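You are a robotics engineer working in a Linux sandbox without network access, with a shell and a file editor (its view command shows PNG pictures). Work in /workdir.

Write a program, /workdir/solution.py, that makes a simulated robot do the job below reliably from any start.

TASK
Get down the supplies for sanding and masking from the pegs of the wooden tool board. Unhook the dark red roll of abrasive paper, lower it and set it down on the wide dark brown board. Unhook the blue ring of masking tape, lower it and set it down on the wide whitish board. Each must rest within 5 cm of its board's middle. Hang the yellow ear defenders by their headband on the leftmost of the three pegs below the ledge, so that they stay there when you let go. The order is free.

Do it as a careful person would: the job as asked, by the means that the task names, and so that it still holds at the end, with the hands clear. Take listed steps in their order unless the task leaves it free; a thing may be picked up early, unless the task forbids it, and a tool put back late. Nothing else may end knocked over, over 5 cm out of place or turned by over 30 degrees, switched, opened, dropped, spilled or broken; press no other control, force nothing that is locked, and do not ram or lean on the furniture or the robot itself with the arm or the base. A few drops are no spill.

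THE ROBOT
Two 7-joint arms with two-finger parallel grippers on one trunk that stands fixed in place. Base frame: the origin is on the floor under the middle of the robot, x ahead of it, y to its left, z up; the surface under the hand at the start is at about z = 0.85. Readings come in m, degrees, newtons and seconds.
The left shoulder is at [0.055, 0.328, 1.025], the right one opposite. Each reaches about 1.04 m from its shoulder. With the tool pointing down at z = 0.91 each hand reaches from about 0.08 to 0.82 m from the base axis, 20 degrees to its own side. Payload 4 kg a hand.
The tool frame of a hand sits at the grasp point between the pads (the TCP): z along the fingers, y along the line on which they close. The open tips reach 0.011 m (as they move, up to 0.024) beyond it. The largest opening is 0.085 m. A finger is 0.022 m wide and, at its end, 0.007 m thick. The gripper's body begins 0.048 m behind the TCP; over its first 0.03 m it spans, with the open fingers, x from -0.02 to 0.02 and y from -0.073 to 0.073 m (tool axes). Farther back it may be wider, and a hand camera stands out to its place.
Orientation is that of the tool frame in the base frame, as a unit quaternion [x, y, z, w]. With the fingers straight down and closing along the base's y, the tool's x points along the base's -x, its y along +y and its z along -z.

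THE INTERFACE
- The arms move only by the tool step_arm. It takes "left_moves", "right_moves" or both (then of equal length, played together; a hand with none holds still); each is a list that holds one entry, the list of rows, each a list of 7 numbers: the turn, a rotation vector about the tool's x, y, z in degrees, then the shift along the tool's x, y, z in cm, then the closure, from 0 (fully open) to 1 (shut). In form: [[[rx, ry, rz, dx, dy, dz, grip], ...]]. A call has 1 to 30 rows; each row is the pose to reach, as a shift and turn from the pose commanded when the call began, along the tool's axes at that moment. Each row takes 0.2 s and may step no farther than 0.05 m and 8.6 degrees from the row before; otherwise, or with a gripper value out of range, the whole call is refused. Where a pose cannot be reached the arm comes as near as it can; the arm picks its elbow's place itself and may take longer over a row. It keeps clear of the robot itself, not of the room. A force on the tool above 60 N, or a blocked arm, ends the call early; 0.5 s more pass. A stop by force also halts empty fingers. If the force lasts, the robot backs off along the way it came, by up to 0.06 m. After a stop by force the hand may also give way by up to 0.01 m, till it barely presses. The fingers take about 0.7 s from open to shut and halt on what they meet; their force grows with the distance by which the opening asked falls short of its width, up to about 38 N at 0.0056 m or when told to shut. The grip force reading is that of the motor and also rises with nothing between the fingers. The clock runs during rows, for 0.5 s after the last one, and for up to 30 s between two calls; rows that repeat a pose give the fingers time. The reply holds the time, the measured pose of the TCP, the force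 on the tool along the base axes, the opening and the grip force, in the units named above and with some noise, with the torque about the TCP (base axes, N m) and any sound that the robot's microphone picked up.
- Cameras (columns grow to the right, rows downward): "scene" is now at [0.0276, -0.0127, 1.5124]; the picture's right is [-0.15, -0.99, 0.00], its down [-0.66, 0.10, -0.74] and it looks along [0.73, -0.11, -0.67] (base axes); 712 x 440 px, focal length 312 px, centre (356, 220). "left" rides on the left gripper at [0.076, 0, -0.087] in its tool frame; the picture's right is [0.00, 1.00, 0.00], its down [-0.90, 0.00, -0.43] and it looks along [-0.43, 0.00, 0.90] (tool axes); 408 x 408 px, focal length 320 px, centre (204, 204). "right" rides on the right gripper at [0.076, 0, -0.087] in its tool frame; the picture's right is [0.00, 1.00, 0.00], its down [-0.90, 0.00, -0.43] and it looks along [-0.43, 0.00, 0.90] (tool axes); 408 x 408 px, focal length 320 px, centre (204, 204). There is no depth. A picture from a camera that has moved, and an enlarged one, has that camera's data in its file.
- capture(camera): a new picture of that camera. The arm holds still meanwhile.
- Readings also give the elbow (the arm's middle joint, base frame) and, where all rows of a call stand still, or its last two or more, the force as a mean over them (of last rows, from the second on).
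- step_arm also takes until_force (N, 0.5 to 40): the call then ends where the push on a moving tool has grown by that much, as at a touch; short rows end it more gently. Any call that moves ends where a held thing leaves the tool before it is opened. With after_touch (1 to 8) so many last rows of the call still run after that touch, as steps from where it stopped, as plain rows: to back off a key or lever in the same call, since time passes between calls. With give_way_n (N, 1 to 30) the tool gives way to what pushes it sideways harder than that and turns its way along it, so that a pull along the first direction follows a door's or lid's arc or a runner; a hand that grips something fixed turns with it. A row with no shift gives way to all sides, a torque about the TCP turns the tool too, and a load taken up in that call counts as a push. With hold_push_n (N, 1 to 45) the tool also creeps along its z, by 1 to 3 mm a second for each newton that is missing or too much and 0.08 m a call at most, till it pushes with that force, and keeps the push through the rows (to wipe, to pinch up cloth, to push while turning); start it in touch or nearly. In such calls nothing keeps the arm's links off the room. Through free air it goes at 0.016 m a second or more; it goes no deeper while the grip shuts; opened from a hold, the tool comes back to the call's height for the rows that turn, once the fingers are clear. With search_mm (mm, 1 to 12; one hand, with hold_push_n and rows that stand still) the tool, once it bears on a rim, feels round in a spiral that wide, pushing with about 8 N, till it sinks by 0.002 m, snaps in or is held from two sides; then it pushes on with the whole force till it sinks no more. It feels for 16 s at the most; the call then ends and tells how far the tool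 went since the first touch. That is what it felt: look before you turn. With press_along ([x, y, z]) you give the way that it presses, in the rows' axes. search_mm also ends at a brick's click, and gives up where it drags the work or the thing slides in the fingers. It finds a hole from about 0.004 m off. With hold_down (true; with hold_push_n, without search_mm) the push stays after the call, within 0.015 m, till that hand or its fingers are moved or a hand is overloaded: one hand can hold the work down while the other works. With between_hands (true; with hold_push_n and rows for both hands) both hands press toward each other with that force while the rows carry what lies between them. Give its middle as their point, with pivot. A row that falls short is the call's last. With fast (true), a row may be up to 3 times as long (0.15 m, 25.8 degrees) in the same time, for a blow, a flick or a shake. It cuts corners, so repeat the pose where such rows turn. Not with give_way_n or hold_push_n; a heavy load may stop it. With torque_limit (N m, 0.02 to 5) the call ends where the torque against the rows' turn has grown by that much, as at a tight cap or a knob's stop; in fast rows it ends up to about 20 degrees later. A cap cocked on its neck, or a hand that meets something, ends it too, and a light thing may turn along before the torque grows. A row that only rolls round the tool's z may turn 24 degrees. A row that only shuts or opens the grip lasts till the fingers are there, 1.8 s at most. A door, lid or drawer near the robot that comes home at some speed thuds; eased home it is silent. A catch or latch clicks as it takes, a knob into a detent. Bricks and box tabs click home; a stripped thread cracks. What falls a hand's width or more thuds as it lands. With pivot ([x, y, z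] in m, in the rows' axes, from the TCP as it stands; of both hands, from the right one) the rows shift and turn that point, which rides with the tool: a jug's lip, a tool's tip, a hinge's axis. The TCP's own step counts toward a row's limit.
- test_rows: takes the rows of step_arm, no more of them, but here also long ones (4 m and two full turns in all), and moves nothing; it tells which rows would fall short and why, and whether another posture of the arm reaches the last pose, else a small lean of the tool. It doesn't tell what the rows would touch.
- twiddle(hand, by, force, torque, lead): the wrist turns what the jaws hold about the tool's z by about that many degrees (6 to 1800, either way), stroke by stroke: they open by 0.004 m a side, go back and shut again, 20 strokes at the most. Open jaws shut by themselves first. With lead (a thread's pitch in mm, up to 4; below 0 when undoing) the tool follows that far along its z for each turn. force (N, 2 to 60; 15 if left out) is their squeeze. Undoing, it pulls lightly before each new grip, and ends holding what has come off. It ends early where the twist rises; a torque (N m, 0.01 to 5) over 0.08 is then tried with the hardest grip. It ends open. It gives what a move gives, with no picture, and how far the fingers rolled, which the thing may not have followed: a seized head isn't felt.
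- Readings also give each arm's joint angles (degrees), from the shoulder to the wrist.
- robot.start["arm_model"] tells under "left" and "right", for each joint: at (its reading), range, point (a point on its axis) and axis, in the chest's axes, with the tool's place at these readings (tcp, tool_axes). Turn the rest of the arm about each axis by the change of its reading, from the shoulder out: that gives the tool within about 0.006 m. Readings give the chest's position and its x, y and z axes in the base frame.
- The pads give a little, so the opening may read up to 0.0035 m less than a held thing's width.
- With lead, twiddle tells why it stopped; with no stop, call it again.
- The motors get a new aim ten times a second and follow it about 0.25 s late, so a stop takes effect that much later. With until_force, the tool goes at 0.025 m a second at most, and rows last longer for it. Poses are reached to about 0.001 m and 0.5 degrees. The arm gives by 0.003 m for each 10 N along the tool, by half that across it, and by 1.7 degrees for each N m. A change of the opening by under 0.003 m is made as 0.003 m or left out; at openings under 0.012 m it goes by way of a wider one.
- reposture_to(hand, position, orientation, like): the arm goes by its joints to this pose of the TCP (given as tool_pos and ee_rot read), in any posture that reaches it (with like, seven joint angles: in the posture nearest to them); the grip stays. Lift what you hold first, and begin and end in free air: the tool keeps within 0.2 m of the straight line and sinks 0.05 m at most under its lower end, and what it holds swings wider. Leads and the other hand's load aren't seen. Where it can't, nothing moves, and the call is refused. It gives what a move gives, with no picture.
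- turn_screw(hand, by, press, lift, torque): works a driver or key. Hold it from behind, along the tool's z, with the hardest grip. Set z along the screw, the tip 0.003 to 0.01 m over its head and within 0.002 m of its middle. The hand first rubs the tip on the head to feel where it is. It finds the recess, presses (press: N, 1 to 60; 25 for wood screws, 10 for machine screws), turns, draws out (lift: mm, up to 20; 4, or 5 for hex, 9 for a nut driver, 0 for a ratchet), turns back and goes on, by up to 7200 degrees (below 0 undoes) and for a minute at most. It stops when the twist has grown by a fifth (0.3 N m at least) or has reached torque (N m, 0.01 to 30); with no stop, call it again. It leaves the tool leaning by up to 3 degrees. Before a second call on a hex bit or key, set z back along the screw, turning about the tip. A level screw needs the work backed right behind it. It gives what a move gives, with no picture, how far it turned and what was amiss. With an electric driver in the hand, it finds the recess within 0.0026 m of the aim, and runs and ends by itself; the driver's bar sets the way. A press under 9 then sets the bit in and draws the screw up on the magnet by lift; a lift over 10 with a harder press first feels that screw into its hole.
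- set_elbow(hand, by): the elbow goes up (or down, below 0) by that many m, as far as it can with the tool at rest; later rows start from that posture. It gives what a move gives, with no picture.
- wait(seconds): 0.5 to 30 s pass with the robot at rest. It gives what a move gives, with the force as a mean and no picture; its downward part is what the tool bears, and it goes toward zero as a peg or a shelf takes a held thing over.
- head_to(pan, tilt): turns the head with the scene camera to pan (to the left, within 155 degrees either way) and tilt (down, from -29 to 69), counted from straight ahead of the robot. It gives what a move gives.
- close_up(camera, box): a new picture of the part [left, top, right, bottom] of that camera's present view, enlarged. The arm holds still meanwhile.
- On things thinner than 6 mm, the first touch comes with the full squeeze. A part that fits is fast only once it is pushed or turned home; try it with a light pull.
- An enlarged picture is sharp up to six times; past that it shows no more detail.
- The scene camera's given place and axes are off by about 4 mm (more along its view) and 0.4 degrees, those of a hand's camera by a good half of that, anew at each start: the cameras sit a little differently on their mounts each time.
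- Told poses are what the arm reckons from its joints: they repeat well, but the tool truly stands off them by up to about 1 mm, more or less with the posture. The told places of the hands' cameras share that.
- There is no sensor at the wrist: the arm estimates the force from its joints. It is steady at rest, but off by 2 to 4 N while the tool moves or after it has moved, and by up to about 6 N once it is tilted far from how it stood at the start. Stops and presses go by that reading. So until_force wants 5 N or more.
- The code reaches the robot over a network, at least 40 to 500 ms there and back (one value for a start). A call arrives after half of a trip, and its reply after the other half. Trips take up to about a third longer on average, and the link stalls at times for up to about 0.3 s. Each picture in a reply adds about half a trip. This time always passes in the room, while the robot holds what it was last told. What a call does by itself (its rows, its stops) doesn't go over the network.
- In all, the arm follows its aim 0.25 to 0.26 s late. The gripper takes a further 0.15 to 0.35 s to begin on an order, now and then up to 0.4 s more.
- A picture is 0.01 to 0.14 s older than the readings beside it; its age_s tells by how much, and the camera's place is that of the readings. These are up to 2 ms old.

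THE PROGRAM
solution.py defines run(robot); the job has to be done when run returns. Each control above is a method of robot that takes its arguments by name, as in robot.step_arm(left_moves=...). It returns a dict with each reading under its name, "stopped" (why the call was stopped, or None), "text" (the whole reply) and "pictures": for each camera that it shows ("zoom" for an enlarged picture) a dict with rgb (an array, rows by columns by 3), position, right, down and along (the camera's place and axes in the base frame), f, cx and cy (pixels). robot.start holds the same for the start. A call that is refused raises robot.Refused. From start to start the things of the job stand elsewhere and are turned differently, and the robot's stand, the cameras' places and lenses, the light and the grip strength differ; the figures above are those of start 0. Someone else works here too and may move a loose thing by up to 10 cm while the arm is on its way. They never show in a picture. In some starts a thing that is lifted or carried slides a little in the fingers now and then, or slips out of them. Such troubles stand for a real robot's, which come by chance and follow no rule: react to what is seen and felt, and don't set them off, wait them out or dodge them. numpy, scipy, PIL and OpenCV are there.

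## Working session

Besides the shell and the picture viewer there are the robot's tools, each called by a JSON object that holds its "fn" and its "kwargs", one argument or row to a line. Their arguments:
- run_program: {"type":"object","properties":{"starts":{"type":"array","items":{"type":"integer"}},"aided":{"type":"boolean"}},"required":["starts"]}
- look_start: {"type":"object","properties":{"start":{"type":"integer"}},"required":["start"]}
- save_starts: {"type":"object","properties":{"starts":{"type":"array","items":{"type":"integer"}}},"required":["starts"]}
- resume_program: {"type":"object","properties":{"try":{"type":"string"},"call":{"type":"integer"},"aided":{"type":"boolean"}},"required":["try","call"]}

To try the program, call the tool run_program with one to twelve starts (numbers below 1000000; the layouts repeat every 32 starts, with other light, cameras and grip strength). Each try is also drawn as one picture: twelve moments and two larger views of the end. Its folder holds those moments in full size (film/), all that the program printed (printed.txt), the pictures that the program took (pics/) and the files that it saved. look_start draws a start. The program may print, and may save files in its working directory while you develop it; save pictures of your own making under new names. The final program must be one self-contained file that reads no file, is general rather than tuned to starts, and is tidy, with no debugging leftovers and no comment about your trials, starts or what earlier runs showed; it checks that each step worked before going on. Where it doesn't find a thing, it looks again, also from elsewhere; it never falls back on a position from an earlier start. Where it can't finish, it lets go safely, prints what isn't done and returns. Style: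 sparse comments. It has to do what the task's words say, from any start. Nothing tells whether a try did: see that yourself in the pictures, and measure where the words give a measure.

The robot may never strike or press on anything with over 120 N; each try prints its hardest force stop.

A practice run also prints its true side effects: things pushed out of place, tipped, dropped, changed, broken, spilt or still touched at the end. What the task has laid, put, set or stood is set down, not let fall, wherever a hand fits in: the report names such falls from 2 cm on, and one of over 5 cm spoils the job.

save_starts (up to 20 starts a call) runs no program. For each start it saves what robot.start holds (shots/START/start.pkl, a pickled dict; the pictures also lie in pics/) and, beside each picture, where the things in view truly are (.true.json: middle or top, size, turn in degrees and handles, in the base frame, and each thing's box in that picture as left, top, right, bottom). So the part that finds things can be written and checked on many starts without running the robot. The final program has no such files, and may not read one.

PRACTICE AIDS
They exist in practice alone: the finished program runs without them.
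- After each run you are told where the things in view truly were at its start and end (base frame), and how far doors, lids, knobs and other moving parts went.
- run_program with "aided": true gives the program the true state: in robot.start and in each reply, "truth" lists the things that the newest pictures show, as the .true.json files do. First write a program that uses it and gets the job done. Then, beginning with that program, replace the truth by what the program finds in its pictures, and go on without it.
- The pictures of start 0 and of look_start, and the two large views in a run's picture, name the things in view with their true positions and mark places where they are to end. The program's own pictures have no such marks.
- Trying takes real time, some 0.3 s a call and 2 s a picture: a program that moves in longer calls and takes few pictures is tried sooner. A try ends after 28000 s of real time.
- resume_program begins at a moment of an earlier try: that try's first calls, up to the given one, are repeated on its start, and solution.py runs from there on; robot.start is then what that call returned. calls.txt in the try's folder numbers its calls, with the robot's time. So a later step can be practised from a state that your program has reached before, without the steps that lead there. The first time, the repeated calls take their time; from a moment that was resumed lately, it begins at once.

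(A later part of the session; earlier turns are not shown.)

{"fn": "run_program", "kwargs": {
  "starts": [0,3,4,5,6,7,8,9]
}}

```text
start 0: the program ran to its end; ended at 385 s after 188 calls; force stops 0; side effects: ear defenders is still touched; picture: runs/008_start0/film.png
truly, at the start (base frame, m): abrasive roll middle [0.92, -0.25, 1.207], turned -78.0 degrees; walnut board middle [0.491, -0.449, 0.861], turned 93.0 degrees; masking tape middle [0.922, 0.0, 1.194], turned -103.0 degrees; ash board middle [0.521, -0.177, 0.86], turned -86.0 degrees; ear defenders middle [0.316, 0.128, 0.891], turned -11.0 degrees; left peg top [0.96, 0.0, 1.229], turned -90.0 degrees; walnut offcut middle [0.33, 0.32, 0.862], turned -90.0 degrees; walnut block middle [0.43, 0.38, 0.867], turned -96.0 degrees; drill guard middle [0.602, 0.502, 1.189], turned to 0.0 degrees (shut 0.0, open 100.0); ash offcut middle [0.265, 0.29, 0.862], turned -60.0 degrees; drill chuck middle [0.65, 0.5, 1.192], turned to 0.0 degrees (shut 0.0, open 360.0); ash block middle [0.45, 0.52, 0.867], turned -82.0 degrees; left dowel middle [0.57, 0.2, 0.898], slid to 0.0 (shut 0.0, open 0.014); drill quill middle [0.65, 0.5, 1.284], slid to -0.0 (shut 0.0, open 0.06); dowelled rail middle [0.57, 0.13, 0.87], turned -90.0 degrees; drill feed lever middle [0.674, 0.422, 1.376], turned to -0.0 degrees (shut 0.0, open 100.0)
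truly, at the end (base frame, m): abrasive roll middle [0.495, -0.451, 0.89], turned -97.0 degrees; walnut board middle [0.491, -0.449, 0.861], turned 93.0 degrees; ear defenders middle [0.132, 0.212, 0.784], turned -177.0 degrees; left peg top [0.96, 0.0, 1.229], turned -90.0 degrees; ash offcut middle [0.265, 0.29, 0.862], turned -60.0 degrees; walnut offcut middle [0.33, 0.32, 0.862], turned -90.0 degrees; walnut block middle [0.43, 0.38, 0.867], turned -96.0 degrees; drill guard middle [0.602, 0.502, 1.189], turned to 0.0 degrees (shut 0.0, open 100.0); drill stop button middle [0.584, 0.484, 1.325], slid to -0.0 (shut 0.0, open 0.004); drill start button middle [0.584, 0.516, 1.325], slid to -0.0 (shut 0.0, open 0.004); ash block middle [0.45, 0.52, 0.867], turned -82.0 degrees; drill chuck middle [0.65, 0.5, 1.192], turned to 0.0 degrees (shut 0.0, open 360.0); drill quill middle [0.65, 0.5, 1.284], slid to -0.0 (shut 0.0, open 0.06); left bench drawer middle [0.429, 0.215, 0.695], slid to 0.0 (shut 0.0, open 0.36); dowelled rail middle [0.57, 0.13, 0.87], turned -90.0 degrees
truly, parts that move: drill guard turns from 0 (shut) to 100 (open) degrees: 0 at the start, 0 to 0 on the way, 0 at the end; drill chuck turns from 0 (shut) to 360 (open) degrees: 0 at the start, 0 to 0 on the way, 0 at the end; left dowel slides from 0 (shut) to 14 (open) mm: 0 at the start, 0 to 0 on the way, 0 at the end; drill quill slides from 0 (shut) to 60 (open) mm: -0 at the start, -0 to -0 on the way, -0 at the end; drill feed lever turns from 0 (shut) to 100 (open) degrees: -0 at the start, -0 to -0 on the way, -0 at the end; middle bench drawer slides from 0 (shut) to 360 (open) mm: 0 at the start, 0 to 0 on the way, 0 at the end; left bench drawer slides from 0 (shut) to 360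 (open) mm: 0 at the start, 0 to 0 on the way, 0 at the end; drill stop button slides from 0 (shut) to 4 (open) mm: -0 at the start, -0 to -0 on the way, -0 at the end
rray([ 0.0053,  0.0357, -0.9993]), 0.8120104438642297) (array([ 0.4987, -0.4488,  0.8986]), array([-0.0004,  0.0046,  1.    ]), 0.9246116691366156)
plan 4.73 right [ 0.6401  0.7555 -0.1396] [-0.2622  0.044  -0.964 ]
go right [0.19   0.2617 1.0274] q [ 66.  46. -13.  43.  -6.  93.  64.] got [ 66.  46. -13.  43.  -6.  93.  64.] t 315.3 None
track [0.0944 0.2822 0.9181] [-0.357   0.3538 -0.8645] [-0.335   0.8154  0.4721] 0.95
ear defenders onto the leftmost peg: it is out of reach
TROUBLE at t 315.3
go right [ 0.27   -0.4455  1.18  ] q [-11. -10.  13.  91.   2.  99.  25.] got [-11. -10.  14.  91.   2.  99.  25.] t 323.3 None
plan 4.65 right [ 0.6376  0.7576 -0.1396] [-0.2623  0.0431 -0.964 ]
go right [0.1896 0.2614 1.0274] q [ 66.  46. -13.  43.  -6.  93.  64.] got [ 65.  47. -14.  43.  -5.  93.  64.] t 332.9 None
track [0.1211 0.3217 0.9266] [-0.0882  0.5453 -0.8336] [-0.1013  0.8276  0.5521] 0.95
ear defenders onto the leftmost peg: it is out of reach
TROUBLE at t 332.9
go right [ 0.27   -0.4455  1.18  ] q [-11. -10.  13.  91.   2.  99.  25.] got [-10. -10.  14.  91.   3.  99.  25.] t 340.8 None
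plan 4.83 right [ 0.6435  0.7526 -0.1396] [-0.262   0.0452 -0.964 ]
go right [0.1905 0.2612 1.0274] q [ 66.  46. -13.  43.  -6.  93.  64.] got [ 65.  46. -12.  43.  -6.  93.  64.] t 350.4 None
track [0.1246 0.2798 0.9487] [-0.1002  0.5375 -0.8373] [-0.0809  0.8344  0.5453] 0.12
plan 4.81 right [-0.8128 -0.157  -0.561 ] [ 0.522  0.231 -0.821]
go right [0.264  0.1218 1.1255] q [ 74.  23. -12.  69.  31.  90.  99.] got [ 74.  23. -12.  69.  30.  90.  99.] t 354.6 None
refused it found no way there; nothing moved
play right 27 [-0.0226  0.1784  1.0749] at [0.0276 0.1797 1.0816] F [0.7, 0.3, -0.1] w 0.0847 t 362.6  {'right hand out of reach, approached as far as the arm can': "row 21 (row 21: the arm would meet the robot's body; short by 0.012 m and 4.0 degrees)"}
ear defenders onto the leftmost peg: the right arm falls short
TROUBLE at t 362.6
go right [ 0.27   -0.4455  1.18  ] q [-11. -10.  13.  91.   2.  99.  25.] got [-11. -10.  14.  91.   2.  99.  24.] t 371.3 None
plan 4.71 right [ 0.6433  0.7528 -0.1396] [-0.262   0.0451 -0.964 ]
go right [0.1904 0.2612 1.0274] q [ 66.  46. -13.  43.  -6.  93.  64.] got [ 65.  47. -14.  42.  -5.  93.  63.] t 380.9 None
track [0.0777 0.2612 0.9116] [-0.5042  0.3156 -0.8038] [-0.5253  0.6267  0.5756] 0.2
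ear defenders onto the leftmost peg: it is no longer where it was
TROUBLE at t 380.9
Not done: ear defenders onto the leftmost peg

start 3: the program ran to its end; ended at 196 s after 103 calls; force stops 0; side effects: none; picture: runs/008_start3/film.png
truly, at the start (base frame, m): abrasive roll middle [0.92, -0.25, 1.207], turned -78.0 degrees; walnut board middle [0.394, -0.369, 0.861], turned 3.0 degrees; masking tape middle [0.922, 0.0, 1.194], turned -103.0 degrees; ash board middle [0.384, -0.16, 0.86], turned 16.0 degrees; ear defenders middle [0.384, 0.121, 0.891], turned -169.0 degrees; left peg top [0.96, 0.0, 1.229], turned -90.0 degrees; walnut offcut middle [0.33, 0.32, 0.862], turned -90.0 degrees; walnut block middle [0.43, 0.38, 0.867], turned -96.0 degrees; drill guard middle [0.602, 0.502, 1.189], turned to 0.0 degrees (shut 0.0, open 100.0); ash offcut middle [0.265, 0.29, 0.862], turned -60.0 degrees; ash block middle [0.45, 0.52, 0.867], turned -82.0 degrees; left dowel middle [0.57, 0.2, 0.898], slid to 0.0 (shut 0.0, open 0.014); dowelled rail middle [0.57, 0.13, 0.87], turned -90.0 degrees; right dowel middle [0.57, 0.06, 0.898], slid to 0.0 (shut 0.0, open 0.014); felt polishing block middle [0.7, -0.32, 0.871], turned -57.0 degrees; middle bench drawer middle [0.429, -0.375, 0.695], slid to 0.0 (shut 0.0, open 0.36)
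truly, at the end (base frame, m): abrasive roll middle [0.396, -0.374, 0.89], turned 169.0 degrees; walnut board middle [0.394, -0.369, 0.861], turned 3.0 degrees; masking tape middle [0.387, -0.165, 0.882], turned -158.0 degrees; ash board middle [0.384, -0.16, 0.86], turned 16.0 degrees; ear defenders middle [0.943, -0.001, 1.143], turned -91.0 degrees; left peg top [0.96, 0.0, 1.229], turned -90.0 degrees; drill guard middle [0.602, 0.502, 1.189], turned to 0.0 degrees (shut 0.0, open 100.0); walnut offcut middle [0.33, 0.32, 0.862], turned -90.0 degrees; ash offcut middle [0.265, 0.29, 0.862], turned -60.0 degrees; walnut block middle [0.43, 0.38, 0.867], turned -96.0 degrees; ash block middle [0.45, 0.52, 0.867], turned -82.0 degrees
truly, parts that move: drill guard turns from 0 (shut) to 100 (open) degrees: 0 at the start, 0 to 0 on the way, 0 at the end; left dowel slides from 0 (shut) to 14 (open) mm: 0 at the start, 0 to 0 on the way, 0 at the end; right dowel slides from 0 (shut) to 14 (open) mm: 0 at the start, 0 to 0 on the way, 0 at the end; middle bench drawer slides from 0 (shut) to 360 (open) mm: 0 at the start, 0 to 0 on the way, 0 at the end
1.1, 1.5] w 0.0108 t 165.2  
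sweep q [ 37.  31.  -0.  84. -60. -43.  99.] got [ 76.  50.  78.  86. -19.  -8.  18.]
held [-0.0029 -0.0518  0.0154] 0.0088 [-2.2625  4.1299 -1.3387] 0.99
aim 0 0.0297 1.9
play right 5 [ 0.8639 -0.0324  1.247 ] at [ 0.8643 -0.0327  1.2464] F [0.8, -3.0, -0.8] w 0.0108 t 167.1  
held [-0.0028 -0.0518  0.0158] 0.0007 [-0.2046  0.3329  0.0936] 0.98
aim 0 0.0293 1.9
play right 2 [ 0.8738 -0.0324  1.2462] at [ 0.8736 -0.0321  1.2461] F [0.2, -0.8, -0.9] w 0.0108 t 168.3  
play right 17 [ 0.9385 -0.0324  1.2406] at [ 0.9385 -0.0324  1.2407] F [0.4, -1.7, -0.1] w 0.0108 t 172.4  
held [-0.0034 -0.0519  0.0125] 0.0059 [ 2.0425 -2.0747 -0.0712] 0.99
aim 0 0.0324 1.9
play right 2 [ 0.9398 -0.0322  1.2402] at [ 0.9396 -0.0321  1.2408] F [-1.9, -1.3, -0.6] w 0.0108 t 173.6  
play right 10 [ 0.9398 -0.0322  1.2042] at [ 0.9396 -0.0327  1.2196] F [-0.1, -3.0, 3.7] w 0.0108 t 175.8 stopped in row 8 (right hand): the force on the tool changed by as much as was asked; the commanded pose now l {'stopped in row 8 (right hand)': "the force on the tool changed by as much as was asked; the commanded pose now lies on the row's line, as far along as the tool got"}
grip right 0.0268 0.0273 0.1 [-0.3, -2.7, 4.0] None
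play right 8 [ 0.8798 -0.0327  1.2247] at [ 0.88   -0.0334  1.2254] F [0.6, -1.2, 2.5] w 0.0273 t 179.5  
go right [0.7016 0.1235 1.1286] q [ 56.  38.  16.  91. -48. -34.  33.] got [ 57.  38.  17.  91. -48. -34.  32.] t 182.8 None
go right [0.7651 0.0011 1.1656] q [ 40.  39.   0.  88. -55. -52.  41.] got [ 40.  39.   1.  88. -54. -51.  40.] t 184.5 None
grip right 0.085 0.0852 0.1 [0.4, 1.1, 3.3] None
on_peg [ 0.0058 -0.0008  0.0008] 0.97 5.087591753093825
go right [ 0.27   -0.4455  1.18  ] q [-29. -10.   0.  90.  -0.  99.  29.] got [-26. -10.   2.  91.   0.  99.  29.] t 194.8 None
board whitish board (0.8877427, array([ 0.382, -0.164,  0.87 ]), array([0.9511, 0.309 , 0.    ]))
spot masking tape (array([ 0.4025, -0.1746,  0.8554]), array([-0.1212,  0.0417,  0.9918]), 0.803729146221786) (array([ 0.3901, -0.1699,  0.8758]), array([-0.0252,  0.0218,  0.9994]), 0.9528147124848904)
board dark brown board (0.84260046, array([ 0.386, -0.368,  0.872]), array([0.9986, 0.0523, 0.    ]))
spot abrasive roll (array([ 0.4029, -0.3844,  0.8772]), array([0.0642, 0.0492, 0.9967]), 0.8286384976525821) (array([ 0.3951, -0.377 ,  0.8908]), array([-0.0081,  0.0146,  0.9999]), 0.9252811997857525)
on_peg [ 0.0075 -0.0022 -0.0024] 0.98 3.365012109137893
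All done.

start 4: the program ran to its end; ended at 639 s after 355 calls; force stops 0; side effects: job card was pushed out of place; oil dish was pushed out of place; felt pad was pushed out of place; oil dish was dropped, not set down; picture: runs/008_start4/film.png
truly, at the start (base frame, m): abrasive roll middle [0.92, -0.35, 1.207], turned -78.0 degrees; walnut board middle [0.458, -0.545, 0.861], turned -166.0 degrees; masking tape middle [0.922, -0.1, 1.194], turned -103.0 degrees; ash board middle [0.55, -0.27, 0.86], turned -96.0 degrees; ear defenders middle [0.325, -0.124, 0.891], turned 124.0 degrees; left peg top [0.96, -0.1, 1.229], turned -90.0 degrees; drill guard middle [0.602, 0.402, 1.189], turned to 0.0 degrees (shut 0.0, open 100.0); walnut block middle [0.43, 0.28, 0.867], turned -96.0 degrees; ash block middle [0.45, 0.42, 0.867], turned -82.0 degrees; drill chuck middle [0.65, 0.4, 1.192], turned to 0.0 degrees (shut 0.0, open 360.0); walnut offcut middle [0.33, 0.22, 0.862], turned -90.0 degrees; ash offcut middle [0.265, 0.19, 0.862], turned -60.0 degrees; drill quill middle [0.65, 0.4, 1.284], slid to -0.0 (shut 0.0, open 0.06); left dowel middle [0.57, 0.1, 0.898], slid to 0.0 (shut 0.0, open 0.014); drill feed lever middle [0.674, 0.322, 1.376], turned to -0.0 degrees (shut 0.0, open 100.0); sanding block middle [0.68, -0.25, 0.865], turned -73.0 degrees
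truly, at the end (base frame, m): abrasive roll middle [0.459, -0.55, 0.89], turned -179.0 degrees; walnut board middle [0.458, -0.545, 0.861], turned -166.0 degrees; masking tape middle [0.556, -0.272, 0.882], turned -82.0 degrees; ash board middle [0.55, -0.269, 0.86], turned -96.0 degrees; ear defenders middle [0.945, -0.1, 1.143], turned -86.0 degrees; left peg top [0.96, -0.1, 1.229], turned -90.0 degrees; hand brush middle [0.828, -0.001, 0.889], turned -87.0 degrees; spirit level middle [0.948, -0.1, 1.386], turned -89.0 degrees; wooden mallet middle [0.701, 0.016, 0.88], turned -88.0 degrees; drill guard middle [0.602, 0.402, 1.189], turned to 0.0 degrees (shut 0.0, open 100.0); tape measure middle [0.941, -0.14, 0.883], turned -68.0 degrees; index card middle [0.869, -0.216, 0.851], turned -45.0 degrees; sanding block middle [0.682, -0.264, 0.865], turned -50.0 degrees; ash block middle [0.45, 0.42, 0.867], turned -82.0 degrees; pencil middle [0.93, 0.01, 0.854], turned -82.0 degrees; dowelled rail middle [0.57, 0.03, 0.87], turned -90.0 degrees
truly, parts that move: drill guard turns from 0 (shut) to 100 (open) degrees: 0 at the start, 0 to 0 on the way, 0 at the end; drill chuck turns from 0 (shut) to 360 (open) degrees: 0 at the start, 0 to 0 on the way, 0 at the end; drill quill slides from 0 (shut) to 60 (open) mm: -0 at the start, -0 to -0 on the way, -0 at the end; left dowel slides from 0 (shut) to 14 (open) mm: 0 at the start, 0 to 0 on the way, 0 at the end; drill feed lever turns from 0 (shut) to 100 (open) degrees: -0 at the start, -0 to -0 on the way, -0 at the end; middle bench drawer slides from 0 (shut) to 360 (open) mm: 0 at the start, 0 to 0 on the way, 0 at the end; left bench drawer slides from 0 (shut) to 360 (open) mm: 0 at the start, 0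 to 0 on the way, 0 at the end; right dowel slides from 0 (shut) to 14 (open) mm: 0 at the start, 0 to 0 on the way, 0 at the end
3  0.9241] [0.3534 0.8419 0.4077] [-0.1188 -0.3919  0.9123] 0.98
play right 3 [ 0.7678 -0.1262  0.9813] at [ 0.7673 -0.1277  0.9809] F [1.6, 0.3, -1.7] w 0.0296 t 596.7  
play right 10 [ 0.7833 -0.1098  0.9533] at [ 0.7836 -0.1088  0.9541] F [3.1, -0.5, -0.5] w 0.0296 t 599.3  
grip right 0 0.0113 41.5 [2.9, -0.9, -1.3] None
play right 13 [ 0.7837 -0.1095  1.1042] at [ 0.7834 -0.1094  1.1039] F [2.3, -0.9, -3.1] w 0.0113 t 604.0  
held [-0.0023  0.0524  0.0128] 0.003 [-0.1681 -0.6281  0.7697] 0.98
aim 0 0.0407 2.6
play right 30 [ 0.5694 -0.0509  1.7077] at [ 0.571  -0.0522  1.7073] F [4.5, 0.1, -4.2] w 0.0113 t 610.9  
play right 2 [ 0.5648 -0.0519  1.7126] at [ 0.5641 -0.0513  1.7132] F [4.6, -2.3, -4.1] w 0.0113 t 612.6  
sweep q [ 10.   4. -12.  53. -49.  21.  10.] got [  3.   4. -20.  53. -46.  20.   8.]
play right 27 [ 0.7735 -0.0639  1.2537] at [ 0.7726 -0.0635  1.2533] F [5.7, -1.4, -2.0] w 0.0113 t 619.4  
sweep q [ 36.  39.  -8.  78. -62. -68.   7.] got [ 38.  39.  -3.  78. -64. -66.   6.]
held [-0.0043  0.0524  0.0141] 0.0063 [-1.1756  4.3065  0.4441] 0.98
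aim 0 0.0382 1.6
play right 5 [ 0.8654 -0.0655  1.2466] at [ 0.8657 -0.0661  1.2468] F [3.1, -0.3, -3.3] w 0.0113 t 621.3  
held [-0.0046  0.0523  0.0148] 0.0019 [-0.5537  0.914   0.6674] 0.99
aim 0 0.0388 1.4
play right 2 [ 0.8742 -0.0653  1.2455] at [ 0.8736 -0.0645  1.2444] F [2.9, -2.5, -4.2] w 0.0113 t 622.5  
play right 17 [ 0.939  -0.0653  1.2398] at [ 0.9397 -0.0656  1.2396] F [1.9, -1.4, -2.2] w 0.0113 t 627.2  
held [-0.0043  0.0524  0.0125] 0.0038 [-1.53    0.528  -0.3377] 0.98
aim 0 0.0396 1.2
play right 2 [ 0.9399 -0.0658  1.2398] at [ 0.9395 -0.0658  1.2399] F [3.2, -1.1, -3.4] w 0.0113 t 628.4  
play right 10 [ 0.9399 -0.0658  1.2038] at [ 0.9396 -0.066   1.2187] F [1.9, -1.1, -1.5] w 0.0113 t 630.6 stopped in row 8 (right hand): the force on the tool changed by as much as was asked; the commanded pose now l {'stopped in row 8 (right hand)': "the force on the tool changed by as much as was asked; the commanded pose now lies on the row's line, as far along as the tool got"}
grip right 0.027299999999999998 0.0277 0.1 [3.3, -1.8, -1.5] None
play right 8 [ 0.8798 -0.066   1.2239] at [ 0.8792 -0.0659  1.2245] F [2.2, -1.7, -2.9] w 0.0277 t 634.4  
go right [ 0.765  -0.1001  1.1654] q [ 30.  33.  -0. 100. -41. -51.  28.] got [ 30.  33.   1. 100. -40. -50.  28.] t 636.7 None
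grip right 0.085 0.085 0.1 [6.2, -1.2, -2.3] None
on_peg [0.0048 0.0004 0.0015] 0.97 4.794103764326986
All done.

start 5: the program ran to its end; ended at 206 s after 101 calls; force stops 0; side effects: none; picture: runs/008_start5/film.png
truly, at the start (base frame, m): abrasive roll middle [0.92, -0.35, 1.207], turned -78.0 degrees; walnut board middle [0.502, -0.569, 0.861], turned 8.0 degrees; masking tape middle [0.922, -0.1, 1.194], turned -103.0 degrees; ash board middle [0.55, -0.27, 0.86], turned -96.0 degrees; ear defenders middle [0.324, -0.156, 0.891], turned -30.0 degrees; left peg top [0.96, -0.1, 1.229], turned -90.0 degrees; drill guard middle [0.602, 0.402, 1.189], turned to 0.0 degrees (shut 0.0, open 100.0); walnut block middle [0.43, 0.28, 0.867], turned -96.0 degrees; ash block middle [0.45, 0.42, 0.867], turned -82.0 degrees; drill chuck middle [0.65, 0.4, 1.192], turned to 0.0 degrees (shut 0.0, open 360.0); walnut offcut middle [0.33, 0.22, 0.862], turned -90.0 degrees; ash offcut middle [0.265, 0.19, 0.862], turned -60.0 degrees; drill quill middle [0.65, 0.4, 1.284], slid to -0.0 (shut 0.0, open 0.06); left dowel middle [0.57, 0.1, 0.898], slid to 0.0 (shut 0.0, open 0.014); drill feed lever middle [0.674, 0.322, 1.376], turned to -0.0 degrees (shut 0.0, open 100.0); sanding block middle [0.68, -0.25, 0.865], turned -73.0 degrees
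truly, at the end (base frame, m): abrasive roll middle [0.503, -0.572, 0.89], turned 173.0 degrees; walnut board middle [0.502, -0.569, 0.861], turned 9.0 degrees; masking tape middle [0.553, -0.27, 0.882], turned -88.0 degrees; ash board middle [0.55, -0.27, 0.86], turned -96.0 degrees; ear defenders middle [0.942, -0.099, 1.143], turned -91.0 degrees; left peg top [0.96, -0.1, 1.229], turned -90.0 degrees; drill guard middle [0.602, 0.402, 1.189], turned to 0.0 degrees (shut 0.0, open 100.0); ash block middle [0.45, 0.42, 0.867], turned -82.0 degrees; drill chuck middle [0.65, 0.4, 1.192], turned to 0.0 degrees (shut 0.0, open 360.0); walnut block middle [0.43, 0.28, 0.867], turned -96.0 degrees; walnut offcut middle [0.33, 0.22, 0.862], turned -90.0 degrees; drill quill middle [0.65, 0.4, 1.284], slid to -0.0 (shut 0.0, open 0.06); ash offcut middle [0.265, 0.19, 0.862], turned -60.0 degrees
truly, parts that move: drill guard turns from 0 (shut) to 100 (open) degrees: 0 at the start, 0 to 0 on the way, 0 at the end; drill chuck turns from 0 (shut) to 360 (open) degrees: 0 at the start, 0 to 0 on the way, 0 at the end; drill quill slides from 0 (shut) to 60 (open) mm: -0 at the start, -0 to -0 on the way, -0 at the end; left dowel slides from 0 (shut) to 14 (open) mm: 0 at the start, 0 to 0 on the way, 0 at the end; drill feed lever turns from 0 (shut) to 100 (open) degrees: -0 at the start, -0 to -0 on the way, -0 at the end; right dowel slides from 0 (shut) to 14 (open) mm: 0 at the start, 0 to 0 on the way, 0 at the end; middle bench drawer slides from 0 (shut) to 360 (open) mm: 0 at the start, 0 to 0 on the way, 0 at the end; left bench drawer slides from 0 (shut) to 360 (open) mm: 0 at the start, 0 to 0 on the way, 0 at the end
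  79.] got [ 20.  19. -13.  84. -10.  21.  67.]
play right 16 [ 0.7715 -0.1354  1.2553] at [ 0.7723 -0.1352  1.254 ] F [-3.0, 3.4, -4.4] w 0.0102 t 172.4  
sweep q [ 27.  25.  -0.  95. -44. -42.  84.] got [ 38.  26.  17.  96. -42. -37.  76.]
held [-0.0038 -0.0522  0.0173] 0.0117 [-4.8002  3.6067 -0.6487] 0.99
aim 0 0.0281 1.1
play right 5 [ 0.8644 -0.1355  1.2484] at [ 0.8647 -0.1356  1.2489] F [-2.5, 3.0, -4.6] w 0.0102 t 174.7  
held [-0.0039 -0.0521  0.0177] 0.001 [-0.2497  0.4727  0.1043] 0.99
aim 0 0.0273 1.1
play right 2 [ 0.8741 -0.1354  1.2478] at [ 0.8735 -0.1349  1.2475] F [-1.7, 2.7, -3.9] w 0.0102 t 176.5  
play right 17 [ 0.9389 -0.1354  1.2421] at [ 0.9397 -0.137   1.2421] F [-3.2, 3.7, -3.9] w 0.0102 t 180.6  
held [-0.0028 -0.0524  0.0139] 0.0069 [ 2.2045 -2.1944  1.1597] 0.99
aim 0 0.0304 0.8
play right 2 [ 0.9405 -0.1355  1.2413] at [ 0.9407 -0.1353  1.24  ] F [-2.6, 1.4, -6.6] w 0.0102 t 182.3  
play right 9 [ 0.9405 -0.1355  1.2053] at [ 0.9397 -0.1347  1.2205] F [-3.0, 3.5, -1.0] w 0.0102 t 184.7 stopped in row 8 (right hand): the force on the tool changed by as much as was asked; the commanded pose now l {'stopped in row 8 (right hand)': "the force on the tool changed by as much as was asked; the commanded pose now lies on the row's line, as far along as the tool got"}
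grip right 0.0262 0.0256 0.0 [-2.5, 2.8, -0.5] None
play right 8 [ 0.8799 -0.1348  1.2256] at [ 0.8803 -0.1346  1.2255] F [-2.2, 2.5, -3.0] w 0.0256 t 188.8  
go right [ 0.7669 -0.1029  1.1656] q [ 24.  33.  -9. 100. -40. -53.  32.] got [ 25.  33.  -7. 100. -39. -53.  31.] t 192.2 None
grip right 0.085 0.0851 0.0 [-1.5, 1.3, -2.3] None
on_peg [0.0019 0.0014 0.0011] 0.96 4.117503747696496
go right [ 0.27   -0.4456  1.18  ] q [-29. -10.   0.  91.   0.  99.  29.] got [-28. -10.   2.  91.   0.  99.  29.] t 203.3 None
board whitish board (0.8146248, array([ 0.538, -0.268,  0.87 ]), array([0.1564, 0.9877, 0.    ]))
spot masking tape (array([ 0.558 , -0.2737,  0.8739]), array([-0.0182, -0.006 ,  0.9998]), 0.8651960784313726) (array([ 0.5505, -0.2703,  0.8825]), array([-0.0072, -0.0001,  1.    ]), 0.9670418006430869)
board dark brown board (0.76753324, array([ 0.49 , -0.556,  0.872]), array([0.9781, 0.2079, 0.    ]))
spot abrasive roll (array([ 0.5072, -0.5833,  0.878 ]), array([0.0597, 0.0308, 0.9977]), 0.8307984790874525) (array([ 0.4946, -0.5691,  0.8944]), array([0.0053, 0.0022, 1.    ]), 0.9301755256124108)
on_peg [-0.0004 -0.0007  0.0034] 0.98 3.291238963360759
All done.

start 6: the program ran to its end; ended at 575 s after 307 calls; force stops 0; side effects: none; picture: runs/008_start6/film.png
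truly, at the start (base frame, m): abrasive roll middle [0.92, -0.25, 1.207], turned -78.0 degrees; walnut board middle [0.483, -0.413, 0.861], turned -13.0 degrees; masking tape middle [0.922, 0.0, 1.194], turned -103.0 degrees; ash board middle [0.55, -0.17, 0.86], turned -96.0 degrees; ear defenders middle [0.35, -0.239, 0.891], turned 91.0 degrees; left peg top [0.96, 0.0, 1.229], turned -90.0 degrees; walnut offcut middle [0.33, 0.32, 0.862], turned -90.0 degrees; walnut block middle [0.43, 0.38, 0.867], turned -96.0 degrees; ash offcut middle [0.265, 0.29, 0.862], turned -60.0 degrees; ash block middle [0.45, 0.52, 0.867], turned -82.0 degrees; left dowel middle [0.57, 0.2, 0.898], slid to 0.0 (shut 0.0, open 0.014); dowelled rail middle [0.57, 0.13, 0.87], turned -90.0 degrees; felt polishing block middle [0.7, -0.32, 0.871], turned -57.0 degrees; middle bench drawer middle [0.429, -0.375, 0.695], slid to 0.0 (shut 0.0, open 0.36); sanding block middle [0.68, -0.15, 0.865], turned -73.0 degrees
truly, at the end (base frame, m): abrasive roll middle [0.483, -0.411, 0.89], turned -28.0 degrees; walnut board middle [0.483, -0.413, 0.861], turned -13.0 degrees; masking tape middle [0.552, -0.172, 0.882], turned 51.0 degrees; ash board middle [0.55, -0.17, 0.86], turned -96.0 degrees; ear defenders middle [0.943, 0.0, 1.143], turned -89.0 degrees; left peg top [0.96, 0.0, 1.229], turned -90.0 degrees; walnut offcut middle [0.33, 0.32, 0.862], turned -90.0 degrees; ash offcut middle [0.265, 0.29, 0.862], turned -60.0 degrees; walnut block middle [0.43, 0.38, 0.867], turned -96.0 degrees; ash block middle [0.45, 0.52, 0.867], turned -82.0 degrees
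truly, parts that move: left dowel slides from 0 (shut) to 14 (open) mm: 0 at the start, 0 to 0 on the way, 0 at the end; middle bench drawer slides from 0 (shut) to 360 (open) mm: 0 at the start, 0 to 0 on the way, 0 at the end; right bench drawer slides from 0 (shut) to 360 (open) mm: 0 at the start, 0 to 0 on the way, 0 at the end; vice jaw slides from 0 (shut) to 80 (open) mm: 0 at the start, 0 to 0 on the way, 0 at the end; left bench drawer slides from 0 (shut) to 360 (open) mm: 0 at the start, 0 to 0 on the way, 0 at the end; right dowel slides from 0 (shut) to 14 (open) mm: 0 at the start, 0 to 0 on the way, 0 at the end
3  0.9388] at [ 0.5455 -0.215   0.9384] F [0.0, 0.4, -0.3] w 0.0192 t 546.0  
follow masking tape [ 0.548  -0.1665  0.9169] [ 0.009  -0.0109 -0.9999] 0.96 from [ 0.5479 -0.1657  0.9172] [ 0.0033 -0.0001 -1.    ]
board whitish board (0.4539597062394113, array([ 0.55 , -0.168,  0.87 ]), array([0.1045, 0.9945, 0.    ]))
play right 2 [ 0.5477 -0.2168  0.9285] at [ 0.548  -0.2166  0.9282] F [-0.8, 0.7, -0.9] w 0.0192 t 547.7  
play right 10 [ 0.5477 -0.2168  0.8905] at [ 0.5469 -0.217   0.8992] F [-0.1, -0.9, 0.5] w 0.0192 t 550.6 stopped in row 10 (right hand): the force on the tool changed by as much as was asked; the commanded pose now  {'stopped in row 10 (right hand)': "the force on the tool changed by as much as was asked; the commanded pose now lies on the row's line, as far along as the tool got"}
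grip right 0.035199999999999995 0.0357 0.0 [-0.1, -0.6, 0.5] None
play right 8 [ 0.546  -0.2178  0.9593] at [ 0.5462 -0.2185  0.9595] F [0.4, -0.7, 0.1] w 0.0357 t 554.8  
play right 5 [ 0.55  -0.168  1.04 ] at [ 0.5498 -0.1671  1.0394] F [-0.6, 0.1, -0.2] w 0.0357 t 556.6  
grip right 0.085 0.0851 0.0 [-0.6, 0.2, 0.0] None
board whitish board (0.9751408426091165, array([ 0.548, -0.166,  0.87 ]), array([0.1045, 0.9945, 0.    ]))
in place? (array([ 0.548, -0.166,  0.87 ]), array([0.1045, 0.9945, 0.    ])) (array([ 0.549 , -0.1678,  0.8773]), array([ 0.0426, -0.01  ,  0.999 ]), 0.9146666666666666)
go right [ 0.27   -0.4454  1.18  ] q [-11. -10.  13.  91.   2.  99.  25.] got [-11. -10.  14.  91.   2.  99.  25.] t 562.9 None
board dark brown board (0.6586939, array([ 0.478, -0.408,  0.872]), array([-0.9781,  0.2079,  0.    ]))
spot abrasive roll (array([ 0.2511, -1.0352,  0.9896]), array([0.8922, 0.2981, 0.3394]), 0.7929447852760736) (array([ 0.265 , -1.0632,  0.9748]), array([ 0.9353, -0.1125,  0.3356]), 0.6874269359454993)
go right [ 0.4218 -0.408   1.0325] q [-17.  -3.   0. 115.  -7.  49.   9.] got [ -8.  -3.   8. 116.  -6.  49.   8.] t 568.1 None
grip right 0.085 0.0851 0.0 [-1.1, 0.2, 1.3] None
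board dark brown board (0.86908214791435, array([ 0.48 , -0.41 ,  0.872]), array([-0.9659,  0.2588,  0.    ]))
in place? (array([ 0.48 , -0.41 ,  0.872]), array([-0.9659,  0.2588,  0.    ])) (array([ 0.4822, -0.4086,  0.8877]), array([0.0207, 0.0666, 0.9976]), 0.8849181777974348)
go right [ 0.27   -0.4454  1.18  ] q [-29. -10.  -0.  91.   0.  99.  29.] got [-25. -10.   3.  91.   0.  99.  28.] t 573.6 None
on_peg [0.0048 0.0017 0.0029] 0.97 2.3399797229283434
All done.

start 7: the program ran to its end; ended at 208 s after 102 calls; force stops 0; side effects: none; picture: runs/008_start7/film.png
truly, at the start (base frame, m): abrasive roll middle [0.92, -0.15, 1.207], turned -78.0 degrees; walnut board middle [0.425, -0.356, 0.861], turned 147.0 degrees; masking tape middle [0.922, 0.1, 1.194], turned -103.0 degrees; ash board middle [0.55, -0.07, 0.86], turned -96.0 degrees; ear defenders middle [0.336, 0.089, 0.891], turned -136.0 degrees; left peg top [0.96, 0.1, 1.229], turned -90.0 degrees; walnut offcut middle [0.33, 0.42, 0.862], turned -90.0 degrees; ash offcut middle [0.265, 0.39, 0.862], turned -60.0 degrees; walnut block middle [0.43, 0.48, 0.867], turned -96.0 degrees; left dowel middle [0.57, 0.3, 0.898], slid to 0.0 (shut 0.0, open 0.014); dowelled rail middle [0.57, 0.23, 0.87], turned -90.0 degrees; right dowel middle [0.57, 0.16, 0.898], slid to 0.0 (shut 0.0, open 0.014); ash block middle [0.45, 0.62, 0.867], turned -82.0 degrees; oak rail middle [0.52, -0.6, 0.865], turned -97.0 degrees; felt polishing block middle [0.7, -0.22, 0.871], turned -57.0 degrees; oil dish middle [0.72, -0.37, 0.873], turned -90.0 degrees
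truly, at the end (base frame, m): abrasive roll middle [0.428, -0.353, 0.89], turned -43.0 degrees; walnut board middle [0.425, -0.356, 0.861], turned 147.0 degrees; masking tape middle [0.552, -0.07, 0.882], turned -91.0 degrees; ash board middle [0.55, -0.07, 0.86], turned -96.0 degrees; ear defenders middle [0.938, 0.1, 1.144], turned -88.0 degrees; left peg top [0.96, 0.1, 1.229], turned -90.0 degrees; ash offcut middle [0.265, 0.39, 0.862], turned -60.0 degrees; walnut offcut middle [0.33, 0.42, 0.862], turned -90.0 degrees; walnut block middle [0.43, 0.48, 0.867], turned -96.0 degrees; ash block middle [0.45, 0.62, 0.867], turned -82.0 degrees; oak rail middle [0.52, -0.6, 0.865], turned -97.0 degrees; left dowel middle [0.57, 0.3, 0.898], slid to 0.0 (shut 0.0, open 0.014)
truly, parts that move: left dowel slides from 0 (shut) to 14 (open) mm: 0 at the start, 0 to 0 on the way, 0 at the end; right dowel slides from 0 (shut) to 14 (open) mm: 0 at the start, 0 to 0 on the way, 0 at the end; middle bench drawer slides from 0 (shut) to 360 (open) mm: 0 at the start, 0 to 0 on the way, 0 at the end; left bench drawer slides from 0 (shut) to 360 (open) mm: 0 at the start, 0 to 0 on the way, 0 at the end
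12 t 169.6  
sweep q [ 28.  24.  -5.  79. -15.  49.  66.] got [ 22.  25. -14.  78.  -9.  48.  62.]
play left 21 [0.7682 0.1332 1.2599] at [0.7681 0.1333 1.2591] F [1.8, -0.2, 0.5] w 0.0112 t 174.7  
sweep q [ 23.  20.  -0.  93. -46. -24.  88.] got [ 43.  21.  28.  94. -33. -17.  66.]
held [-0.0025  0.0519  0.0188] 0.0093 [-4.768   3.9611 -0.0439] 0.99
aim 0 0.0272 1.3
play left 5 [0.8614 0.1334 1.2502] at [0.8619 0.1329 1.25  ] F [0.7, 1.8, 0.4] w 0.0112 t 177.0  
held [-0.0021  0.0521  0.0193] 0.0023 [-1.5749  1.0607  0.1125] 0.98
aim 0 0.0284 1.2
play left 2 [0.8694 0.1332 1.2491] at [0.8696 0.1335 1.2501] F [0.7, 1.4, 1.5] w 0.0112 t 178.5  
play left 17 [0.9342 0.1332 1.2435] at [0.9339 0.1333 1.2428] F [0.9, 0.6, 0.6] w 0.0112 t 182.7  
held [-0.0025  0.0521  0.0183] 0.0017 [ 0.1787 -0.7866  0.1316] 0.99
aim 0 0.0287 1.2
play left 2 [0.9353 0.1333 1.2434] at [0.9353 0.1341 1.2437] F [1.5, 1.4, 0.9] w 0.0112 t 184.3  
play left 10 [0.9353 0.1333 1.2074] at [0.9352 0.1347 1.2196] F [0.7, 1.2, 3.0] w 0.0112 t 187.0 stopped in row 10 (left hand): the force on the tool changed by as much as was asked; the commanded pose now l {'stopped in row 10 (left hand)': "the force on the tool changed by as much as was asked; the commanded pose now lies on the row's line, as far along as the tool got"}
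grip left 0.027200000000000002 0.0277 0.1 [1.5, 0.8, 2.9] None
play left 8 [0.876  0.1332 1.2254] at [0.8755 0.1323 1.2247] F [2.2, 0.8, 1.5] w 0.0277 t 191.0  
go left [0.7643 0.0999 1.1679] q [ 30.  32.  -0. 100. -41. -50.  29.] got [ 31.  32.   1. 100. -40. -50.  28.] t 194.2 None
grip left 0.085 0.0851 0.1 [2.1, 0.8, 3.1] None
on_peg [0.0006 0.0003 0.0014] 0.97 4.846574996144375
go left [0.27   0.4454 1.18  ] q [ 28. -14.  39.  91.   9. 100.  13.] got [ 25. -15.  37.  92.  10. 100.  13.] t 205.3 None
board whitish board (0.8257417, array([ 0.546, -0.072,  0.87 ]), array([0.1045, 0.9945, 0.    ]))
spot masking tape (array([ 0.5629, -0.0731,  0.8747]), array([-0.0393, -0.0172,  0.9991]), 0.8506417736289381) (array([ 0.5553, -0.0724,  0.8828]), array([-0.0082, -0.0018,  1.    ]), 0.971656459193847)
board dark brown board (0.82284564, array([ 0.422, -0.356,  0.872]), array([-0.8387,  0.5446,  0.    ]))
spot abrasive roll (array([ 0.4417, -0.3659,  0.8766]), array([ 0.0069, -0.0133, -0.9999]), 0.8183241973375098) (array([ 0.4305, -0.3561,  0.8934]), array([-0.0028,  0.0107,  0.9999]), 0.9183164289201063)
on_peg [ 0.0016 -0.0005  0.001 ] 0.97 3.6044531519738934
All done.

start 8: the program ran to its end; ended at 203 s after 102 calls; force stops 0; side effects: none; picture: runs/008_start8/film.png
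truly, at the start (base frame, m): abrasive roll middle [0.92, -0.25, 1.207], turned -78.0 degrees; walnut board middle [0.461, -0.42, 0.861], turned 8.0 degrees; masking tape middle [0.922, 0.0, 1.194], turned -103.0 degrees; ash board middle [0.55, -0.17, 0.86], turned -96.0 degrees; ear defenders middle [0.403, 0.115, 0.891], turned -122.0 degrees; left peg top [0.96, 0.0, 1.229], turned -90.0 degrees; walnut offcut middle [0.33, 0.32, 0.862], turned -90.0 degrees; walnut block middle [0.43, 0.38, 0.867], turned -96.0 degrees; ash offcut middle [0.265, 0.29, 0.862], turned -60.0 degrees; ash block middle [0.45, 0.52, 0.867], turned -82.0 degrees; left dowel middle [0.57, 0.2, 0.898], slid to 0.0 (shut 0.0, open 0.014); dowelled rail middle [0.57, 0.13, 0.87], turned -90.0 degrees; right dowel middle [0.57, 0.06, 0.898], slid to 0.0 (shut 0.0, open 0.014); felt polishing block middle [0.7, -0.32, 0.871], turned -57.0 degrees; middle bench drawer middle [0.429, -0.375, 0.695], slid to 0.0 (shut 0.0, open 0.36); sanding block middle [0.68, -0.15, 0.865], turned -73.0 degrees
truly, at the end (base frame, m): abrasive roll middle [0.464, -0.423, 0.89], turned 174.0 degrees; walnut board middle [0.461, -0.42, 0.861], turned 8.0 degrees; masking tape middle [0.552, -0.174, 0.882], turned -87.0 degrees; ash board middle [0.55, -0.17, 0.86], turned -96.0 degrees; ear defenders middle [0.94, 0.001, 1.143], turned -90.0 degrees; left peg top [0.96, 0.0, 1.229], turned -90.0 degrees; walnut offcut middle [0.33, 0.32, 0.862], turned -90.0 degrees; ash offcut middle [0.265, 0.29, 0.862], turned -60.0 degrees; walnut block middle [0.43, 0.38, 0.867], turned -96.0 degrees; ash block middle [0.45, 0.52, 0.867], turned -82.0 degrees
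truly, parts that move: left dowel slides from 0 (shut) to 14 (open) mm: 0 at the start, 0 to 0 on the way, 0 at the end; right dowel slides from 0 (shut) to 14 (open) mm: 0 at the start, 0 to 0 on the way, 0 at the end; middle bench drawer slides from 0 (shut) to 360 (open) mm: 0 at the start, 0 to 0 on the way, 0 at the end; left bench drawer slides from 0 (shut) to 360 (open) mm: 0 at the start, 0 to 0 on the way, 0 at the end
 F [3.2, 1.2, -2.9] w 0.0108 t 170.4  
sweep q [ 37.  30.  -0.  85. -60. -44.  99.] got [ 76.  47.  75.  86. -37.  -9.  38.]
held [-0.004  -0.0515  0.0122] 0.0057 [-2.3145  3.2189  1.4323] 0.99
aim 0 0.0271 1.8
play right 5 [ 0.8629 -0.0337  1.2491] at [ 0.8625 -0.0337  1.2484] F [2.0, 1.3, -2.8] w 0.0108 t 172.3  
held [-0.0039 -0.0515  0.0135] 0.0019 [-0.3152  0.0617  0.6   ] 1.0
aim 0 0.0262 1.8
play right 2 [ 0.8719 -0.0335  1.2486] at [ 0.8722 -0.0344  1.2491] F [2.0, 0.4, -4.2] w 0.0108 t 173.7  
play right 17 [ 0.9366 -0.0335  1.2429] at [ 0.9362 -0.0328  1.2417] F [2.3, 2.2, -2.3] w 0.0108 t 177.8  
held [-0.0042 -0.0514  0.0107] 0.0048 [-0.1449 -1.9487 -1.1768] 1.0
aim 0 0.0286 1.8
play right 2 [ 0.9393 -0.0343  1.242 ] at [ 0.9398 -0.0349  1.2424] F [2.9, 1.8, -3.5] w 0.0108 t 179.1  
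play right 10 [ 0.9393 -0.0343  1.206 ] at [ 0.939  -0.0328  1.2211] F [3.5, 2.3, -0.3] w 0.0108 t 181.5 stopped in row 9 (right hand): the force on the tool changed by as much as was asked; the commanded pose now l {'stopped in row 9 (right hand)': "the force on the tool changed by as much as was asked; the commanded pose now lies on the row's line, as far along as the tool got"}
grip right 0.0268 0.0268 0.1 [3.0, 1.1, -0.1] None
play right 8 [ 0.8798 -0.0344  1.2268] at [ 0.88   -0.0339  1.2265] F [3.4, 1.1, -0.6] w 0.0268 t 185.3  
go right [0.7444 0.1391 1.1168] q [ 52.  45.  12.  81. -51. -37.  40.] got [ 53.  45.  12.  81. -53. -37.  41.] t 188.6 None
go right [ 0.7606 -0.0025  1.1664] q [ 40.  38.   0.  89. -54. -52.  40.] got [ 40.  38.   1.  89. -54. -52.  40.] t 190.4 None
grip right 0.085 0.0848 0.0 [3.1, 1.7, -0.2] None
on_peg [0.0018 0.0004 0.0018] 0.96 5.317356653695472
go right [ 0.27   -0.4455  1.18  ] q [-29. -10.   0.  91.   0.  99.  29.] got [-27. -10.   2.  91.   0.  99.  29.] t 201.1 None
board whitish board (0.8393451, array([ 0.546, -0.172,  0.87 ]), array([0.1045, 0.9945, 0.    ]))
spot masking tape (array([ 0.569 , -0.1814,  0.8689]), array([ 0.0322,  0.0103, -0.9994]), 0.8297872340425532) (array([ 0.5578, -0.1784,  0.8811]), array([-0.0109,  0.0032,  0.9999]), 0.9646192107362395)
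board dark brown board (0.77982885, array([ 0.458, -0.42 ,  0.872]), array([0.9877, 0.1564, 0.    ]))
spot abrasive roll (array([ 0.4863, -0.4431,  0.8668]), array([0.0462, 0.0698, 0.9965]), 0.8014796547472256) (array([ 0.4673, -0.4263,  0.8933]), array([0.0014, 0.0119, 0.9999]), 0.922159554226692)
on_peg [ 0.0029 -0.0003  0.0035] 0.98 1.5231462085313172
All done.

start 9: the program ran to its end; ended at 186 s after 101 calls; force stops 0; side effects: none; picture: runs/008_start9/film.png
truly, at the start (base frame, m): abrasive roll middle [0.92, 0.0, 1.207], turned -78.0 degrees; walnut board middle [0.459, -0.192, 0.861], turned 77.0 degrees; masking tape middle [0.922, 0.25, 1.194], turned -103.0 degrees; ash board middle [0.507, 0.106, 0.86], turned -80.0 degrees; ear defenders middle [0.307, 0.265, 0.891], turned -19.0 degrees; left peg top [0.96, 0.25, 1.229], turned -90.0 degrees; right dowel middle [0.57, 0.31, 0.898], slid to 0.0 (shut 0.0, open 0.014); oak rail middle [0.52, -0.45, 0.865], turned -97.0 degrees; left dowel middle [0.57, 0.45, 0.898], slid to 0.0 (shut 0.0, open 0.014); dowelled rail middle [0.57, 0.38, 0.87], turned -90.0 degrees; ash offcut middle [0.265, 0.54, 0.862], turned -60.0 degrees; walnut offcut middle [0.33, 0.57, 0.862], turned -90.0 degrees; glue brush middle [0.62, -0.43, 0.857], turned -90.0 degrees; walnut block middle [0.43, 0.63, 0.867], turned -96.0 degrees; wooden mallet middle [0.7, 0.36, 0.88], turned -87.0 degrees; glue pot middle [0.7, -0.39, 0.873], turned -90.0 degrees
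truly, at the end (base frame, m): abrasive roll middle [0.466, -0.193, 0.89], turned -115.0 degrees; walnut board middle [0.459, -0.192, 0.861], turned 77.0 degrees; masking tape middle [0.512, 0.103, 0.882], turned -77.0 degrees; ash board middle [0.507, 0.106, 0.86], turned -80.0 degrees; ear defenders middle [0.94, 0.249, 1.144], turned -91.0 degrees; left peg top [0.96, 0.25, 1.229], turned -90.0 degrees; ash offcut middle [0.265, 0.54, 0.862], turned -60.0 degrees; walnut offcut middle [0.33, 0.57, 0.862], turned -90.0 degrees; walnut block middle [0.43, 0.63, 0.867], turned -96.0 degrees; oak rail middle [0.52, -0.45, 0.865], turned -97.0 degrees; dowelled rail middle [0.57, 0.38, 0.87], turned -90.0 degrees
truly, parts that move: right dowel slides from 0 (shut) to 14 (open) mm: 0 at the start, 0 to 0 on the way, 0 at the end; left dowel slides from 0 (shut) to 14 (open) mm: 0 at the start, 0 to 0 on the way, 0 at the end; middle bench drawer slides from 0 (shut) to 360 (open) mm: 0 at the start, 0 to 0 on the way, 0 at the end; left bench drawer slides from 0 (shut) to 360 (open) mm: 0 at the start, 0 to 0 on the way, 0 at the end; drill feed lever turns from 0 (shut) to 100 (open) degrees: -0 at the start, -0 to -0 on the way, -0 at the end
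] w 0.0108 t 154.6  
sweep q [ 11.  16.  -0.  98. -24. -23. -36.] got [ 31.  17.  26.  99. -10. -20. -56.]
play left 4 [0.7718 0.2186 1.2622] at [0.7717 0.2184 1.2614] F [0.9, -2.7, 0.2] w 0.0108 t 156.0  
sweep q [ 14.  20.  -0. 100. -23. -32. -30.] got [ 35.  21.  29. 101. -11. -30. -50.]
held [ 0.0012 -0.0523  0.0122] 0.0105 [-3.4336  2.9658 -0.896 ] 0.99
aim 0 0.0281 0.5
play left 5 [0.863  0.2177 1.2543] at [0.8631 0.2181 1.2546] F [0.1, -2.8, -2.0] w 0.0108 t 157.7  
held [ 0.0006 -0.0522  0.013 ] 0.0024 [-1.4782 -0.3447  0.2994] 0.99
aim 0 0.0264 0.6
play left 2 [0.8736 0.2181 1.2541] at [0.8736 0.2181 1.2541] F [1.1, -5.3, -1.1] w 0.0108 t 158.8  
play left 17 [0.9383 0.2181 1.2485] at [0.9385 0.2187 1.2479] F [-0.8, -2.8, -2.0] w 0.0108 t 162.8  
held [-0.0004 -0.0523  0.0115] 0.0038 [ 1.6436 -1.3241 -0.8739] 0.98
aim 0 0.0292 0.4
play left 2 [0.9383 0.2183 1.2482] at [0.9383 0.2182 1.2481] F [-0.7, -4.0, 0.7] w 0.0108 t 163.9  
play left 9 [0.9383 0.2183 1.2122] at [0.9381 0.2182 1.2244] F [0.9, -3.3, 1.2] w 0.0108 t 166.4 stopped in row 9 (left hand): the force on the tool changed by as much as was asked; the commanded pose now li {'stopped in row 9 (left hand)': "the force on the tool changed by as much as was asked; the commanded pose now lies on the row's line, as far along as the tool got"}
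grip left 0.0268 0.0273 0.1 [1.4, -2.4, 0.4] None
play left 8 [0.8783 0.2181 1.2296] at [0.8781 0.2183 1.2302] F [1.0, -3.1, 1.0] w 0.0273 t 170.3  
go left [0.7611 0.2526 1.1738] q [ 11.  26.  -0. 111. -15. -48.  10.] got [ 11.  26.   0. 111. -14. -48.   9.] t 174.1 None
grip left 0.085 0.0851 0.0 [1.4, -2.0, 1.4] None
on_peg [ 0.0002 -0.002   0.0017] 0.96 3.736280259102176
go left [0.27   0.4456 1.18  ] q [-11. -10.  13.  91.   2.  99.  25.] got [ -8. -11.  16.  91.   3.  99.  24.] t 184.4 None
board whitish board (0.86557096, array([0.494, 0.104, 0.87 ]), array([-0.1564,  0.9877,  0.    ]))
spot masking tape (array([0.5157, 0.1048, 0.8723]), array([-0.004 , -0.0062,  1.    ]), 0.8631713554987213) (array([0.5111, 0.1038, 0.8782]), array([ 0.0045, -0.0015,  1.    ]), 0.9757507401663612)
board dark brown board (0.89662987, array([ 0.446, -0.188,  0.872]), array([0.2079, 0.9781, 0.    ]))
spot abrasive roll (array([ 0.4634, -0.1927,  0.8848]), array([-0.5192,  0.3565,  0.7768]), 0.8191584601611459) (array([ 0.4623, -0.1909,  0.8888]), array([-0.0096,  0.0069,  0.9999]), 0.9102975211220478)
on_peg [ 0.0017 -0.0044 -0.0123] 0.97 2.6970609801104786
All done.
```

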